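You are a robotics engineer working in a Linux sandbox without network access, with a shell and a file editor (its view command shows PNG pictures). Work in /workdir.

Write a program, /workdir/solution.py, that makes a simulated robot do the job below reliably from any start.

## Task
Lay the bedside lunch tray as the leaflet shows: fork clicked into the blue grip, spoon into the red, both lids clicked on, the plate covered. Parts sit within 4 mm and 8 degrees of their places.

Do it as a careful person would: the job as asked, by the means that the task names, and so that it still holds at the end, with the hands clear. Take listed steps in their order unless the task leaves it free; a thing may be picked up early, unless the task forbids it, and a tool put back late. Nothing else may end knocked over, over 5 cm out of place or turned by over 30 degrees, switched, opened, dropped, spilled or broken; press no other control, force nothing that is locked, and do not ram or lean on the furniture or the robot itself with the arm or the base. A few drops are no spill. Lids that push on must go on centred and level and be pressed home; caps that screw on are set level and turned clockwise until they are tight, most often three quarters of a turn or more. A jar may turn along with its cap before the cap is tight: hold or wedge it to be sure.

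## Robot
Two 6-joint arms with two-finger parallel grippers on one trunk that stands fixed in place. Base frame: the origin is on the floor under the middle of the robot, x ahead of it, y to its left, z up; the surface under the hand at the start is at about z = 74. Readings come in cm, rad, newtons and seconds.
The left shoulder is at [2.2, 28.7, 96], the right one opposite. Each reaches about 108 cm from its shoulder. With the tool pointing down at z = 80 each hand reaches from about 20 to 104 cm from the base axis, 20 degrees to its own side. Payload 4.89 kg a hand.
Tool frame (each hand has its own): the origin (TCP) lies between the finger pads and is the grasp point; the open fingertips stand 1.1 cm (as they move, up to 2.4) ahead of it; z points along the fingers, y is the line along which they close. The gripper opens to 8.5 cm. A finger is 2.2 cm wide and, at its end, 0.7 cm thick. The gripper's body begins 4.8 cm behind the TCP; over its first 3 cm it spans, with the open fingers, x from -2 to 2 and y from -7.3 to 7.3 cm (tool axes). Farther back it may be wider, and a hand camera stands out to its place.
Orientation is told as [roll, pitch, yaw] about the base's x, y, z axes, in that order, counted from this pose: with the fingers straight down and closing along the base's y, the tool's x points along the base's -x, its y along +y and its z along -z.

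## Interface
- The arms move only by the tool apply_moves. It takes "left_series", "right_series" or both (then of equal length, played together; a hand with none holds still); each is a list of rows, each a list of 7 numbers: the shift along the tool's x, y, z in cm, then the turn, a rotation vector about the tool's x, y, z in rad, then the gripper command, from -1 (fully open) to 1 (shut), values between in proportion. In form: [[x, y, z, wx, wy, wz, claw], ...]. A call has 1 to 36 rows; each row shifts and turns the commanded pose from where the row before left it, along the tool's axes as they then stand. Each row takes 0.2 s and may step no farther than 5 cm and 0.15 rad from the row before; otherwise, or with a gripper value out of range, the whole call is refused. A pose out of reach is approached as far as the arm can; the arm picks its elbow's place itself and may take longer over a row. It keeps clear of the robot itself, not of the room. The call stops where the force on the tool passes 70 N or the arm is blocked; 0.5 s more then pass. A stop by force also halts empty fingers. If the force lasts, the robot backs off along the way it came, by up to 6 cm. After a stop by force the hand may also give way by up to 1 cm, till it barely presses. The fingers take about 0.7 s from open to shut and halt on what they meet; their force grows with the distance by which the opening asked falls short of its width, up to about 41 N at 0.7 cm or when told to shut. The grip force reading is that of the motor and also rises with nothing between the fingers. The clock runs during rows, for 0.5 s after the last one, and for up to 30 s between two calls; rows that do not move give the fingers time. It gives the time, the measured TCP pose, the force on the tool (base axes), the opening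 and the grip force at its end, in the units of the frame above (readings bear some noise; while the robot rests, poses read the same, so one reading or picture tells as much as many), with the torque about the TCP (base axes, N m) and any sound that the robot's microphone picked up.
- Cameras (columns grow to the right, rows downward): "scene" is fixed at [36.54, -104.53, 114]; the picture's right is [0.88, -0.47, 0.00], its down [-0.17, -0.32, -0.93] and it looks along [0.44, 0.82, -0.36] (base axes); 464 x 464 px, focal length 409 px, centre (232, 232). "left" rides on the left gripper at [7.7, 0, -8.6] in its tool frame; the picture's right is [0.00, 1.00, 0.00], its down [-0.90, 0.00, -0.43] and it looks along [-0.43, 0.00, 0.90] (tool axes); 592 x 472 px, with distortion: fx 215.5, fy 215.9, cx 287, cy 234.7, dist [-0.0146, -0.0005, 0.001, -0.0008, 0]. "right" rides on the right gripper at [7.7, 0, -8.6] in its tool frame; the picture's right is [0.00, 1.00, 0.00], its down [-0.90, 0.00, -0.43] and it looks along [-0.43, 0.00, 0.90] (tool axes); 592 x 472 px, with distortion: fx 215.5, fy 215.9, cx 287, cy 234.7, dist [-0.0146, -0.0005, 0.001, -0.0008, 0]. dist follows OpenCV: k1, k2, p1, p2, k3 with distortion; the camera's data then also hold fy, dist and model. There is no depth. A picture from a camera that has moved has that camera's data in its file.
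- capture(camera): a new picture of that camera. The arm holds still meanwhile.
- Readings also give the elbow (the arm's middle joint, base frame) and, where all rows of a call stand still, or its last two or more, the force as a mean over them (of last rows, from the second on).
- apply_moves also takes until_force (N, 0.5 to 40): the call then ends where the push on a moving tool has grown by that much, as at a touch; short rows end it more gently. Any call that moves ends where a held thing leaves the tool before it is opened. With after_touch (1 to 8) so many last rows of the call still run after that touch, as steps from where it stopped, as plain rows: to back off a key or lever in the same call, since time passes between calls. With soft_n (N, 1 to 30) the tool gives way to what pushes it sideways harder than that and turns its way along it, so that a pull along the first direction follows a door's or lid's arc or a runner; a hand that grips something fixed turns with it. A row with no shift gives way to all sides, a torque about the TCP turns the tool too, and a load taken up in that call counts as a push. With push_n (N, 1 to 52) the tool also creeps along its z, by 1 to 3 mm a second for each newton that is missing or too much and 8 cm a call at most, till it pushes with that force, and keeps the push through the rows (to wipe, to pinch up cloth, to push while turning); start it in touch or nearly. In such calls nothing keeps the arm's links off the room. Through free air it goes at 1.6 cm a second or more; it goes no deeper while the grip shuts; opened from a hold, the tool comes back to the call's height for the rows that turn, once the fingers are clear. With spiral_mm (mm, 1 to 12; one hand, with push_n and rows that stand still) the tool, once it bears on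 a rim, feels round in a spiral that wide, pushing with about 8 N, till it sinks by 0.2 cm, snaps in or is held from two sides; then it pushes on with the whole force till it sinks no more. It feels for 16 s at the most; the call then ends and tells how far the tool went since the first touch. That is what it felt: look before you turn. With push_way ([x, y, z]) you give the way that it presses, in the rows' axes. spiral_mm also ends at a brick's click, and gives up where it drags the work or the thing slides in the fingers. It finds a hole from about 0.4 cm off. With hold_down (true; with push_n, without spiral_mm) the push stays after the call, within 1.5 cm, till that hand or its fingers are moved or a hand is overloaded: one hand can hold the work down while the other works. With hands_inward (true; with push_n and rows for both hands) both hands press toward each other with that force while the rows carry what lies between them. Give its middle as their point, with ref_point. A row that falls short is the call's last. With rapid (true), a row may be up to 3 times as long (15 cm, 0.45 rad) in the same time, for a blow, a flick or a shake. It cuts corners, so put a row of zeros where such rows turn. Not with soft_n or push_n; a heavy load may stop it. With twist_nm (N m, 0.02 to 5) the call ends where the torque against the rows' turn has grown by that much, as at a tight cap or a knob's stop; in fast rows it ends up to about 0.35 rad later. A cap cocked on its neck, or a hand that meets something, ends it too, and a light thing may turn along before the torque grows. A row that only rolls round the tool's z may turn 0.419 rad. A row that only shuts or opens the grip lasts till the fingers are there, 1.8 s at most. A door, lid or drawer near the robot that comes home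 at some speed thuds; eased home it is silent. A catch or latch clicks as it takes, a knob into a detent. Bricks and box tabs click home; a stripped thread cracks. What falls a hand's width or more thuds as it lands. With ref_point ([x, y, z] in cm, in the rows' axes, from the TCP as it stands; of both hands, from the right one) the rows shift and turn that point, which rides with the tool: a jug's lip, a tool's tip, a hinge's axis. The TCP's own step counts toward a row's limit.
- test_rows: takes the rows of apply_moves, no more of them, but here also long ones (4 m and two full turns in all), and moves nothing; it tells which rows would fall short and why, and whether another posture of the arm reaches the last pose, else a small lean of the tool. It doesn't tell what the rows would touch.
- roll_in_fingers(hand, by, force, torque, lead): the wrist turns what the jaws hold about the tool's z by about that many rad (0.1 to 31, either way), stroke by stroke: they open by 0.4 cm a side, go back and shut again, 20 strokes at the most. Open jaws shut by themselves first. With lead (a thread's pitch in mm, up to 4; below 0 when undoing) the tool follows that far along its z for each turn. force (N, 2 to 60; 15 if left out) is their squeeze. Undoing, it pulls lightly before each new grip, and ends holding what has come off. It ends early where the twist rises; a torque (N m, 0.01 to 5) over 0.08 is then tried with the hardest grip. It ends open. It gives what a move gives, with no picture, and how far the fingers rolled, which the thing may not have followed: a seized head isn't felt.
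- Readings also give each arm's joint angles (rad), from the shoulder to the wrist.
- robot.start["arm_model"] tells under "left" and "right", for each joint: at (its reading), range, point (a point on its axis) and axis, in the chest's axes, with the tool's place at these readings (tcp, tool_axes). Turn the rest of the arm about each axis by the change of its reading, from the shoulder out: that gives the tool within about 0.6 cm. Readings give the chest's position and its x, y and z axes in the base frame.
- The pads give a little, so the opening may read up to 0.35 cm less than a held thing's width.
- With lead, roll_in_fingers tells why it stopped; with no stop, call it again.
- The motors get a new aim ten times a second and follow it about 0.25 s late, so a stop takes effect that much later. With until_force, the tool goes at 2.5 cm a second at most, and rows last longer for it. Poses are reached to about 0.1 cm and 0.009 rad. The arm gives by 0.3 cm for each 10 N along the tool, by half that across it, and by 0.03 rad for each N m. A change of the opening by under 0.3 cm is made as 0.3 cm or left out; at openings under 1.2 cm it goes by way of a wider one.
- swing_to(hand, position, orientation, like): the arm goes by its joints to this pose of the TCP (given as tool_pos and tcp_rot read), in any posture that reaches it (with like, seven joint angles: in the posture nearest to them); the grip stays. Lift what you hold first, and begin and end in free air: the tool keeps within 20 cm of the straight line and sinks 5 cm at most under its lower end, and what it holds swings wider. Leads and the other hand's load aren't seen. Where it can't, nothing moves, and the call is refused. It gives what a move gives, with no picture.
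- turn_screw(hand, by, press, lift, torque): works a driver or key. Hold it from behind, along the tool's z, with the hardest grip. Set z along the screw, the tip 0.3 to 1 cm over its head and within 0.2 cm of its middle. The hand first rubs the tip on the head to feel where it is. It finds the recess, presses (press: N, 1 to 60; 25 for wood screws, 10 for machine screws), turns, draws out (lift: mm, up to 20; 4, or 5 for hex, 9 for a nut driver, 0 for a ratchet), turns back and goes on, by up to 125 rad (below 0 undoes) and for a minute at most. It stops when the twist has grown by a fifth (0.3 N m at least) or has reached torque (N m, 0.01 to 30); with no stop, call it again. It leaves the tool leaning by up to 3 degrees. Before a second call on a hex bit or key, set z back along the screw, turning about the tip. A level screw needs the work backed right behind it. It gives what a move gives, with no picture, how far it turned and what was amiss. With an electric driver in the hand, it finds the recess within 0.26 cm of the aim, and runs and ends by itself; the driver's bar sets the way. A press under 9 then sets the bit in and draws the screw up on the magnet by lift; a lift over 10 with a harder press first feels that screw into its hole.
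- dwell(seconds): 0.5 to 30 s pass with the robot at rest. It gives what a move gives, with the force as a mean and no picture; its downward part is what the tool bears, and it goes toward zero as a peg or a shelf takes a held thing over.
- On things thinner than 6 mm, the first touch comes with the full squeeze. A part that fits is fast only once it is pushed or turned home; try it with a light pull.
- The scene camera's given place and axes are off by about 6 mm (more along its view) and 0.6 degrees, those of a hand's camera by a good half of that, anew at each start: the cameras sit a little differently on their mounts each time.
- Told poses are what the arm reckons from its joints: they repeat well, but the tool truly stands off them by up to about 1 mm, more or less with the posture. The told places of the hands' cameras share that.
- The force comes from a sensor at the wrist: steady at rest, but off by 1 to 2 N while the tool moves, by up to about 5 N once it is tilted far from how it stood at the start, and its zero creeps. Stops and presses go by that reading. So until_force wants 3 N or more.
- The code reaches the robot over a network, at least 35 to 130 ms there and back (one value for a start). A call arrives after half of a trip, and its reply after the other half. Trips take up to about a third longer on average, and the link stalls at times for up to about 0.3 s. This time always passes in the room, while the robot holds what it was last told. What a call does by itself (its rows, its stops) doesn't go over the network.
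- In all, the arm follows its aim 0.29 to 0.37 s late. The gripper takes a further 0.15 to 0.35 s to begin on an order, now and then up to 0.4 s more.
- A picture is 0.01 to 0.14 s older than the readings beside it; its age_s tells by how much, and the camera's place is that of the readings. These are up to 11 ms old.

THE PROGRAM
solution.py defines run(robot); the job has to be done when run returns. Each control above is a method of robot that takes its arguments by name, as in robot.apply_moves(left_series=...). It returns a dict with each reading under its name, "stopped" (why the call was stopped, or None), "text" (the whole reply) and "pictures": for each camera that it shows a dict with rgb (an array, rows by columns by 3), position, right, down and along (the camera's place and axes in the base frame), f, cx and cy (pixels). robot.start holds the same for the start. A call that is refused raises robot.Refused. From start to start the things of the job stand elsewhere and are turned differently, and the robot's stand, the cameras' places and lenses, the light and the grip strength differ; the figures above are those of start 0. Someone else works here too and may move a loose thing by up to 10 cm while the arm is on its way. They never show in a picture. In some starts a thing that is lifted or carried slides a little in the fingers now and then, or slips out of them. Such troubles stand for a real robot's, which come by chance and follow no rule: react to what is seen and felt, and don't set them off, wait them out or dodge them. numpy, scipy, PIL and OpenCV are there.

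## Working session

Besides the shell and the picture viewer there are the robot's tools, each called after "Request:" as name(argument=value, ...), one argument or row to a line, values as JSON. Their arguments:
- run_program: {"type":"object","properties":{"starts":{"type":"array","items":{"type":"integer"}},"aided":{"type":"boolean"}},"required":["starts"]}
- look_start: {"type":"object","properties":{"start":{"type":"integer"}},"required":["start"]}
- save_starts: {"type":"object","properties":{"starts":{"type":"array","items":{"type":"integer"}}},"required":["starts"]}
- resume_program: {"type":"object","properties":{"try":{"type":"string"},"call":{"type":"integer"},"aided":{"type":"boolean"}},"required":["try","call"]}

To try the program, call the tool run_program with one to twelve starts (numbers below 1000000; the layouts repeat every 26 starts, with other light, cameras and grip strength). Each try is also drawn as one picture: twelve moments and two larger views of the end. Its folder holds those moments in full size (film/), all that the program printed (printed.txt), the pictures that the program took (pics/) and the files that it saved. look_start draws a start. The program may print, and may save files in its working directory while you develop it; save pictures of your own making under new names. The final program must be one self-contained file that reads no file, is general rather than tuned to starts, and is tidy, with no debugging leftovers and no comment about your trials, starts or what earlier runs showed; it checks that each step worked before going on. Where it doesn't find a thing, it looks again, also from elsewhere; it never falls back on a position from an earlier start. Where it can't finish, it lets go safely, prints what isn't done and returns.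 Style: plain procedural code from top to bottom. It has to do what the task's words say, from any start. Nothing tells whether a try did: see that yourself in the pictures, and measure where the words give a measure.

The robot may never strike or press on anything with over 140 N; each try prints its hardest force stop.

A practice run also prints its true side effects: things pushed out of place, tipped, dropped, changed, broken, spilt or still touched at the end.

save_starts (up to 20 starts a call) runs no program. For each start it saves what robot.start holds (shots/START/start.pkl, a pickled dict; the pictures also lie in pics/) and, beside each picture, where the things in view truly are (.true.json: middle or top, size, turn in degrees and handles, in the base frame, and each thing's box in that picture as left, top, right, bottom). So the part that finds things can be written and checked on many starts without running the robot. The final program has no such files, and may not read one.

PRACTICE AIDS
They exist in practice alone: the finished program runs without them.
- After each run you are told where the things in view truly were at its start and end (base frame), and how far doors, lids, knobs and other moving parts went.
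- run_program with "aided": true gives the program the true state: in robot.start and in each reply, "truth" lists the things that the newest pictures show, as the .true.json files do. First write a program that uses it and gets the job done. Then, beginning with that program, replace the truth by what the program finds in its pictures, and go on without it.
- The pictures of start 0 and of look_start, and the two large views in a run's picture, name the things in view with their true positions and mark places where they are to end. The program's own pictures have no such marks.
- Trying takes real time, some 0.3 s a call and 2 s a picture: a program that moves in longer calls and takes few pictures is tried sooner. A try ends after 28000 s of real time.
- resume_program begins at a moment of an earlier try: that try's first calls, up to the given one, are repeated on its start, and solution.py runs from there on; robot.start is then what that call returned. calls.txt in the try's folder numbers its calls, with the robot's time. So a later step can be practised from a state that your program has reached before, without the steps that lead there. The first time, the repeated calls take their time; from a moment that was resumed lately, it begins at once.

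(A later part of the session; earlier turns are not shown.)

```bash
cd /workdir; cat src/e_task.py; cat dev/wrap.py dev/lib.py dev/ed.py dev/build.sh
```

```text
# ----------------------------------------------------------------- looking

FOUND = 0.25
LOOSE = ("leaflet", "plate", "cover", "holder", "bowl", "bowl lid", "spout lid", "blue grip", "red grip",
         "pot", "card", "beaker", "cup", "rest", "spoon", "fork")
FOOT = {"card": 0.8, "fork": 1.4, "spoon": 1.4}
OVERVIEW = ((68, 42, 0, 0), (88, 38, 0, -12), (86, 10, 0, -12), (68, 8, 0, 0))
WIDE = (0.8, 0.6, 0.4, 0.25, 0.15, 0.1, 0.05)


def overview(stations=OVERVIEW):
    """Photograph the whole table from high above, each hand its own half."""
    views = []
    for hand, side in SIDE.items():
        park(OTHER[hand])
        for x, y, yaw, lean in stations:
            travel(hand, pose(x, y * side, 107, yaw * side, lean) @ DOWN)
            views.append(photograph(hand))
    return views


def look_at(hand, target, stations):
    """Photograph a point from each of the stations (distance, yaw, lean) that the hand can take."""
    views = []
    for away, yaw, lean in stations:
        end = viewpoint(target, away, yaw * SIDE[hand], lean)
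        maps = relief(hand)
        if (np.isfinite(strain(hand, end[None], opening(hand), maps)[0])
                and route(hand, tool(hand), end, opening(hand), maps) is not None):
            travel(hand, end)
            views.append(photograph(hand))
    return views


def note(name, frame):
    """Keep a thing's pose; what lies on the tray goes with the tray, the card's stand with the card."""
    if name == "tray":
        for part in LAID:
            WORLD[part] = frame @ inv(WORLD["tray"]) @ WORLD[part]
    if name == "card" and abs(frame[2, 3] - TABLE - FOOT["card"]) < 0.01:
        WORLD["stand"] = frame @ pose(z=-FOOT["card"])
    WORLD[name] = frame


def find_anywhere(name, views):
    """Search the whole table for a thing; give its pose and the grade."""
    turns, z = TURNS.get(name, (0,)), TABLE + FOOT.get(name, 0)
    if name == "tray":
        screens = [screen(view, name) for view in views]
        for rough in scan(name, views, screens, [pose(72, 0, z, yaw) for yaw in range(0, 360, 10)], 28, 1.3)[:1]:
            turned_ways = [rough @ pose(yaw=yaw + flip) for yaw in range(-6, 7, 2) for flip in (0, 180)]
            for closer in scan(name, views, screens, turned_ways, 2, 0.4)[:1]:
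                return calibrate(views, closer)
        return None, 0.0
    if name == "leaflet":
        return find(name, views, [pose(102, 0, z, yaw) for yaw in turns], 30, 1.0)
    if name in CUTLERY:
        if "rest" not in WORLD:
            return None, 0.0
        return find(name, views, [WORLD["rest"] @ pose(z=FOOT[name], yaw=yaw) for yaw in range(-12, 13, 4)], 4, 0.3)
    return max((find(name, views, [pose(79, y, z, yaw) for yaw in turns], 37, 0.7) for y in (-35, 35)),
               key=lambda result: result[1])


def calibrate(views, tray):
    """Fit the tray and, with it, how the cameras sit on their mounts."""
    return fit("tray", views, tray, (2, 2, 0, 0, 0, 0.1), mount_spread=(0.5,) * 3 + (0.01,) * 3, windows=WIDE)


def survey():
    """Find the tray and every loose thing, and calibrate both cameras on the tray."""
    views = []
    for stations in (OVERVIEW, ((58, 55, -30, -20), (76, 58, 0, -15), (78, 24, 0, -25), (56, 16, 0, -15))):
        views += overview(stations)
        for name in ("tray",) + LOOSE:
            if name not in WORLD:
                frame, grade = find_anywhere(name, views)
                if grade > FOUND:
                    note(name, frame)
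        if all(name in WORLD for name in ("tray",) + LOOSE):
            break
    if "tray" not in WORLD:
        raise RuntimeError("the tray is not found")
    for hand in ("right", "left"):
        park(OTHER[hand])
        views += look_at(hand, WORLD["tray"][:3, 3], ((26, -60, -20), (24, 0, -5), (24, 110, -5), (24, -130, -10)))
    note("tray", calibrate(views, WORLD["tray"])[0])
    park("left")


def search(name, hand):
    """Look for a thing from above the place where it was last seen, then over the whole table."""
    frame, grade = None, 0.0
    last = WORLD.get(name)
    if last is not None:
        views = look_at(hand, last[:3, 3], ((30, 0, -10), (30, -50, -20), (30, 50, -20)))
        if views:
            z = TABLE + FOOT.get(name, 0)
            frame, grade = find(name, views, [pose(*last[:2, 3], z, yaw) for yaw in TURNS.get(name, (0,))], 14, 0.5)
    if grade < FOUND:
        frame, grade = find_anywhere(name, overview())
    if grade < FOUND:
        raise RuntimeError("the %s is not found" % name)
    note(name, frame)


def recheck(name, view):
    """Correct a resting thing's pose from a close picture; give how far it was off, in cm."""
    before = WORLD[name]
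    frame, grade = fit(name, [view], before, standing(name))
    if grade < 0.6:
        turns = [before @ pose(yaw=yaw) for yaw in TURNS.get(name, (0,))]
        frame, grade = max((frame, grade), find(name, [view], turns, 3, 0.3), key=lambda result: result[1])
    if grade < FOUND:
        search(name, view["hand"])
        return np.inf
    note(name, frame)
    return distance(before, frame) + 3 * norm(untwist(inv(before) @ frame)[3:])


def recheck_tray(view):
    frame, grade = fit("tray", [view], WORLD["tray"], (0.2, 0.2, 0, 0, 0, 0.01))
    if grade > FOUND:
        note("tray", frame)


def recheck_load(hand, view):
    """See that the held part is still there, and how it sits in the fingers."""
    name, in_tool = HELD[hand]
    frame, grade = fit(name, [view], WORLD[name], (0.15, 0.05, 0.1, 0.02, 0.03, 0.01), pivot=tool(hand) @ pose(z=1.5))
    if abs(opening(hand) - GRASPS[name]["width"]) > 0.6:
        del HELD[hand]
        raise RuntimeError("the %s fell from the fingers" % name)
    if grade > FOUND:
        HELD[hand] = name, inv(tool(hand)) @ frame
        WORLD[name] = frame


# ---------------------------------------------------------------- handling

NUDGES = ((0, 0), (0, 0), (0.15, 0), (-0.15, 0), (0, 0.15), (0, -0.15), (0.2, 0.2), (-0.2, -0.2), (0.2, -0.2), (-0.2, 0.2))


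def goal_of(name):
    base, local, _ = STEPS[name]
    return WORLD[base] @ local


def take(name, offset=np.eye(4)):
    """Grasp a part and lift it; give the hand, and the pose relative to its goal that suits this grasp."""
    spec = GRASPS[name]
    for _ in range(6):
        choice = plan(name, goal_of(name) @ offset)
        if choice is None:
            raise RuntimeError("no hand can take the %s to its place" % name)
        hand, grasp, turn = choice
        park(OTHER[hand])
        jaws(hand, spec["gap"])
        travel(hand, backed_off(WORLD[name] @ grasp))
        if recheck(name, photograph(hand)) > 0.8:
            continue
        settle(hand, backed_off(WORLD[name] @ grasp, 0.8))
        if recheck(name, photograph(hand)) > 0.2:
            continue
        if not move(hand, WORLD[name] @ grasp, 0.6, until_force=4):
            settle(hand, WORLD[name] @ grasp)
            photograph(hand)
            jaws(hand, spec["squeeze"])
            if abs(opening(hand) - spec["width"]) < 0.5:
                HELD[hand] = name, inv(grasp)
                photograph(hand)
                move(hand, pose(z=3.0) @ tool(hand), 1.0)
                recheck_load(hand, photograph(hand))
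                return hand, offset @ turn
            jaws(hand, spec["gap"])
        move(hand, backed_off(tool(hand)))
    raise RuntimeError("the %s cannot be grasped" % name)


def let_go(hand):
    """Open the fingers a little and draw them back."""
    name, _ = HELD.pop(hand)
    jaws(hand, GRASPS[name]["width"] + 0.8)
    move(hand, backed_off(tool(hand), 0.5), 1.0)
    jaws(hand, GRASPS[name]["gap"])
    move(hand, backed_off(tool(hand), 0.5))


def put(hand, offset):
    """Lower the held part into its place, till it stands at the right height, and let go."""
    name = HELD[hand][0]
    depth = STEPS[name][2]

    def aim(x, y, z):
        return pose(x, y, z) @ goal_of(name) @ offset @ inv(HELD[hand][1])

    travel(hand, aim(0, 0, depth + 2.5))
    for x, y in NUDGES:
        view = photograph(hand)
        recheck_load(hand, view)
        recheck_tray(view)
        settle(hand, aim(x, y, depth + 0.5))
        photograph(hand)
        move(hand, aim(x, y, -0.5), 0.2, until_force=3)
        photograph(hand)
        if tool(hand)[2, 3] < aim(x, y, 0.3)[2, 3]:
            let_go(hand)
            return
        move(hand, aim(x, y, depth + 1.5), 1.0)
    raise RuntimeError("the %s does not go into its place" % name)


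def check_place(name, hand, offset=np.eye(4)):
    """See that a part lies where it should."""
    goal = goal_of(name) @ offset
    view = photograph(hand)
    frame, grade = fit(name, [view], goal, (0.3, 0.3, 0, 0, 0, 0.1))
    WORLD[name] = frame


def hold_tray(hand, clear_of):
    """Press the tray onto the table with closed fingertips, out of the other hand's way."""
    tray = WORLD["tray"]
    maps = relief(hand, extra=clear_of)
    spots = np.array([(u, v) for u in range(-16, 17, 2) for v in range(-9, 6, 2)])
    ways = [pose(yaw=yaw * SIDE[hand], pitch=-lean) @ DOWN @ pose(z=-tip_ahead(0))
            for yaw in (-90, -60, -30) for lean in (20, 30, 40)]
    tips = place(tray, np.c_[spots, np.full(len(spots), FLOOR + 1.0)])
    tools = np.array([pose(*tip) @ way for tip in tips for way in ways])
    costs = approach_strain(hand, tools, 0.0, maps) + 0.1 * norm(tools[:, :2, 3] - tool(OTHER[hand])[:2, 3], axis=1)
    if not np.isfinite(costs.min()):
        raise RuntimeError("no room to hold the tray")
    end = tools[costs.argmin()]
    jaws(hand, 0.0)
    travel(hand, backed_off(end))
    photograph(hand)
    settle(hand, end)
    if not move(hand, pose(z=-1.2) @ end, 0.2, until_force=4):
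        raise RuntimeError("the tray is not felt")
    send(hand, np.zeros((5, 6)), push_n=30, push_way=[float(k) for k in -end[2, :3]], hold_down=True)
    photograph(hand)


def push_till_click(hand, way, most):
    """Push in small steps along a direction; tell whether it clicked before the force got that high."""
    rest = np.array(STATE["reading"][hand + "_wrist_force"])
    row = np.r_[0.12 * way @ tool(hand)[:3, :3], 0, 0, 0]
    for count in range(1, 25):
        send(hand, [row])
        force = (rest - STATE["reading"][hand + "_wrist_force"]) @ way
        clicked = "snap" in str(STATE["reading"].get("heard"))
        if clicked or force > most:
            break
    send(hand, [-row * force / 6])
    return clicked


def insert(name):
    """Push a piece of cutlery into its grip while the other hand holds the tray."""
    hand, offset = take(name)
    grip, _, depth = STEPS[name]
    helper = OTHER[hand]

    def aim(x, y, z):
        return goal_of(name) @ pose(x, y, z) @ inv(HELD[hand][1])

    travel(hand, aim(0, depth + 1.0, 1.5))
    hold_tray(helper, arm_pieces(hand, aim(0, 0, 0)))
    clicked = False
    for x, z in NUDGES:
        view = photograph(hand)
        recheck_load(hand, view)
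        WORLD[grip] = fit(grip, [view], WORLD[grip], (0.2, 0.2, 0, 0, 0, 0.02))[0]
        settle(hand, aim(x, depth + 0.5, 1.6 * z))
        photograph(hand)
        photograph(helper)
        move(hand, aim(x, 0.5, 1.6 * z), 0.3, until_force=4)
        if distance(tool(hand), aim(0, 0, 0)) < 1.5:
            clicked = push_till_click(hand, -goal_of(name)[:3, 1], 28)
            photograph(hand)
            let_go(hand)
            break
        move(hand, aim(0, depth + 1.0, 0), 0.5)
    move(helper, pose(z=2.0) @ backed_off(tool(helper)))
    park(helper)
    check_place(name, hand)
    if not clicked:
        raise RuntimeError("the %s did not click into its grip" % name)


def press_lid(name, hand):
    """Press a lid home with a fingertip on either side of its knob or spout."""
    height, drop = LIDS[name]
    width = 3.4
    turns = (0, 180) if name == "spout lid" else range(0, 360, 15)
    tools = np.array([WORLD[name] @ pose(z=height + 0.4, yaw=90 + yaw) @ DOWN @ pose(z=-tip_ahead(width)) for yaw in turns])
    costs = approach_strain(hand, tools, width, relief(hand, skip=[name]))
    if not np.isfinite(costs.min()):
        raise RuntimeError("the %s cannot be reached" % name)
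    end = tools[costs.argmin()]
    jaws(hand, width)
    travel(hand, pose(z=4.0) @ end)
    photograph(hand)
    settle(hand, end)
    clicked = push_till_click(hand, np.array([0, 0, -1.0]), 52)
    move(hand, backed_off(end), 1.0)
    if not clicked:
        raise RuntimeError("the %s did not click on" % name)
    WORLD[name] = WORLD[name] @ pose(z=-drop)
    photograph(hand)


def lay(name):
    """Do one step of the leaflet."""
    if name not in WORLD:
        search(name, "right")
    if name in CUTLERY:
        return insert(name)
    if name in CRADLES and plan(name, goal_of(name)) is None:
        reverse = pose(z=10, roll=180)
        hand, offset = take(name, reverse)
        put(hand, offset)
        check_place(name, hand, reverse)
        park(hand)
    hand, offset = take(name)
    put(hand, offset)
    check_place(name, hand)
    if name in LIDS:
        press_lid(name, hand)


def run(robot):
    begin(robot)
    survey()
    for name in STEPS:
        try:
            lay(name)
            LAID.append(name)
        except RuntimeError as problem:
            print(problem)
            for hand in list(HELD):
                let_go(hand)
        for hand in SIDE:
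            park(hand)


# ---- development logging
import pickle as _pk, time as _tm, traceback as _tb, inspect as _ins
np.set_printoptions(suppress=True, precision=2, linewidth=200)
_L = open('log.txt', 'w'); _S = []; _depth = [0]; _T = {}
def _log(*a): print('%6.1f' % STATE.get('reading', {}).get('t', 0), '  ' * _depth[0], *a, file=_L, flush=True)
def _fmt(x):
    if isinstance(x, np.ndarray) and x.shape == (4, 4):
        return '<%.2f %.2f %.2f | %.1f %.1f %.1f>' % (*x[:3, 3], *Rotation.from_matrix(x[:3, :3]).as_euler('ZYX', degrees=True))
    if isinstance(x, (tuple, list)): return '(' + ', '.join(_fmt(y) for y in x[:4]) + (' ..' if len(x) > 4 else '') + ')'
    if isinstance(x, dict): return 'v%s' % x.get('id')
    if isinstance(x, (float, np.floating)): return '%.2f' % x
    return str(x)[:60]
def _wrap(n, head):
    f = globals()[n]
    def g(*a, **k):
        if head: _log('>', n, _fmt(a))
        _depth[0] += 1; t0 = _tm.process_time()
        try: r = f(*a, **k)
        except Exception as e:
            _depth[0] -= 1; _log('!', n, repr(e)); raise
        _depth[0] -= 1
        if not head or r is not None: _log('=', n, _fmt(a) if not head else '', '->', _fmt(r), '%.0fs' % (_tm.process_time() - t0) if _tm.process_time() - t0 > 3 else '')
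        return r
    globals()[n] = g
class _Robot:
    def __init__(s, r): s.r = r; s.start = r.start; s.n = 0; s.last = None
    def capture(s, camera):
        s.n += 1; r = s.r.capture(camera=camera); s.last = r
        return r
    def apply_moves(s, **k):
        s.n += 1; r = s.r.apply_moves(**k); h = 'left' if 'left_series' in k else 'right'
        rows = k[h + '_series']; extra = {a: b for a, b in k.items() if 'series' not in a}
        first = r['text'].split('\n')[0]
        _log('.%d' % s.n, h[0], len(rows), extra or '', np.array(r[h + '_tool_pos']), 'F', np.array(r[h + '_wrist_force']), 'w', r[h + '_grip_width'], 'g', r[h + '_grip_force'], r.get('heard') or '', (r['stopped'] or '')[:90], '' if r['stopped'] or 'short' not in r['text'] and 'meet' not in r['text'] else r['text'][:300].replace('\n', ' '))
        return r
_photo = photograph
def photograph(hand):
    v = _photo(hand); R = STATE['robot']; v['id'] = R.n; fr = _ins.stack()
    tag = '/'.join('%s:%s' % (f.function, f.frame.f_locals.get('name', '')) for f in fr[1:] if f.function not in ('g', 'run') and f.frame.f_globals is globals())
    _S.append(dict(id=R.n, hand=hand, tag=tag, line=fr[1].lineno, pic={k: x for k, x in R.last['pictures'][hand].items() if k != 'rgb'}, truth=R.last.get('truth'),
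                   reading={k: x for k, x in STATE['reading'].items() if k not in ('pictures', 'arm_model', 'truth', 'text')}, world=dict(WORLD), held=dict(HELD), laid=list(LAID), mount=dict(STATE['mount'])))
    _log('photo', R.n, hand, tag.split('/')[0])
    return v
for _n in ('lay', 'take', 'put', 'insert', 'hold_tray', 'press_lid', 'search', 'survey', 'let_go', 'check_place', 'push_till_click', 'recover', 'inspect', 'transfer'):
    if _n in globals(): _wrap(_n, True)
for _n in ('plan', 'fit', 'find_anywhere', 'recheck'): _wrap(_n, False)
_run = run
def run(robot):
    try: _run(_Robot(robot))
    except Exception as e:
        _log(_tb.format_exc()); print('CRASH', repr(e))
    finally: _pk.dump(_S, open('snaps.pkl', 'wb'))
import sys,time,glob,pickle,os; os.environ['OMP_NUM_THREADS']='1'; sys.path[:0]=['/workdir','/workdir/dev']
import tw
exec(compile(''.join(open(f'/workdir/src/{n}.py').read() for n in('a_model','b_plan','c_move','d_see','e_task')),'SRC','exec'))
np.set_printoptions(suppress=True,linewidth=200,precision=3)
class Rep:
    def capture(s,camera): return dict(pictures={camera:s.p})
def reset():
    STATE.clear(); WORLD.clear(); HELD.clear(); LAID.clear()
    STATE.update(robot=Rep(),claw={},shoulder={h:np.array([6,42.*s,96]) for h,s in SIDE.items()},mount={h:np.eye(4) for h in SIDE})
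def view_of(snap):
    p,t,l,h=snap[:4]; STATE['robot'].p=p; STATE['reading']=l; v=photograph(h); v['rgb']=p['rgb']; v['truth']=t; return v
def snaps(folder):
    S=pickle.load(open(folder+'/snaps.pkl','rb'))
    files=sorted((f for f in glob.glob(folder+'/pics/*.png') if not f.split('/')[-1].startswith('000_')),key=lambda f:int(f.split('/')[-1].split('_')[0]))
    for s,f in zip(S,files[len(files)-len(S):] if len(files)>len(S) else files): s['file']=f; s['folder']=folder
    return S
def restore(s):
    reset(); WORLD.update(s['world']); HELD.update(s['held']); LAID.extend(s['laid']); STATE['mount']=dict(s['mount'])
    return load_view(s)
def load_view(s):
    p=dict(s['pic']); p['rgb']=cv2.imread(s['file'])[:,:,::-1].copy()
    v=view_of((p,s['truth'],s['reading'],s['hand'])); v['id']=s['id']; return v
def draw(v,items,scale=2,box=None,gain=1.3,hidden=None,text=None):
    im=np.clip(cv2.resize(v['rgb'][:,:,::-1],None,fx=scale,fy=scale,interpolation=cv2.INTER_CUBIC)*gain,0,255).astype(np.uint8); allp=[]
    if hidden is not None: im[cv2.resize(hidden,None,fx=scale,fy=scale,interpolation=0)>900,0]=160
    for n,f in items:
        P=sample(outline(n,f,v)+(RIDGES if n=='tray' else []),spacing_for(n,60))[0]; uv=project(v,place(f,P)); allp.append(uv)
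        for x,y in ((uv+.5)*scale-.5).round().astype(int):
            if 0<=x<im.shape[1] and 0<=y<im.shape[0]: cv2.circle(im,(int(x),int(y)),1,(0,255,0),-1)
    if box:
        c=np.clip(np.median(allp[0],0)*scale,box//2,[im.shape[1]-box//2,im.shape[0]-box//2]).astype(int); im=im[c[1]-box//2:c[1]+box//2,c[0]-box//2:c[0]+box//2].copy()
    if text: cv2.putText(im,text,(4,14),0,.45,(0,255,255))
    return im
from view import grid
def wrap(a,p=360): return (a+p/2)%p-p/2
A,B,C,D,E=['/workdir/src/%s.py'%n for n in('a_model','b_plan','c_move','d_see','e_task')]
def sub(f,a,b,n=1):
    s=open(f).read(); assert a in s,(f,a); open(f,'w').write(s.replace(a,b,n))
def between(f,a,b,new):
    s=open(f).read(); i=s.index(a); j=s.index(b,i+1) if b else len(s); open(f,'w').write(s[:i]+new+s[j:])
#!/bin/bash
cd /workdir; cat src/a_model.py src/b_plan.py src/c_move.py src/d_see.py src/e_task.py $@ > solution.py; python -m pyflakes solution.py 2>/dev/null; python -c "import ast;ast.parse(open('solution.py').read())"; wc -l solution.py
```

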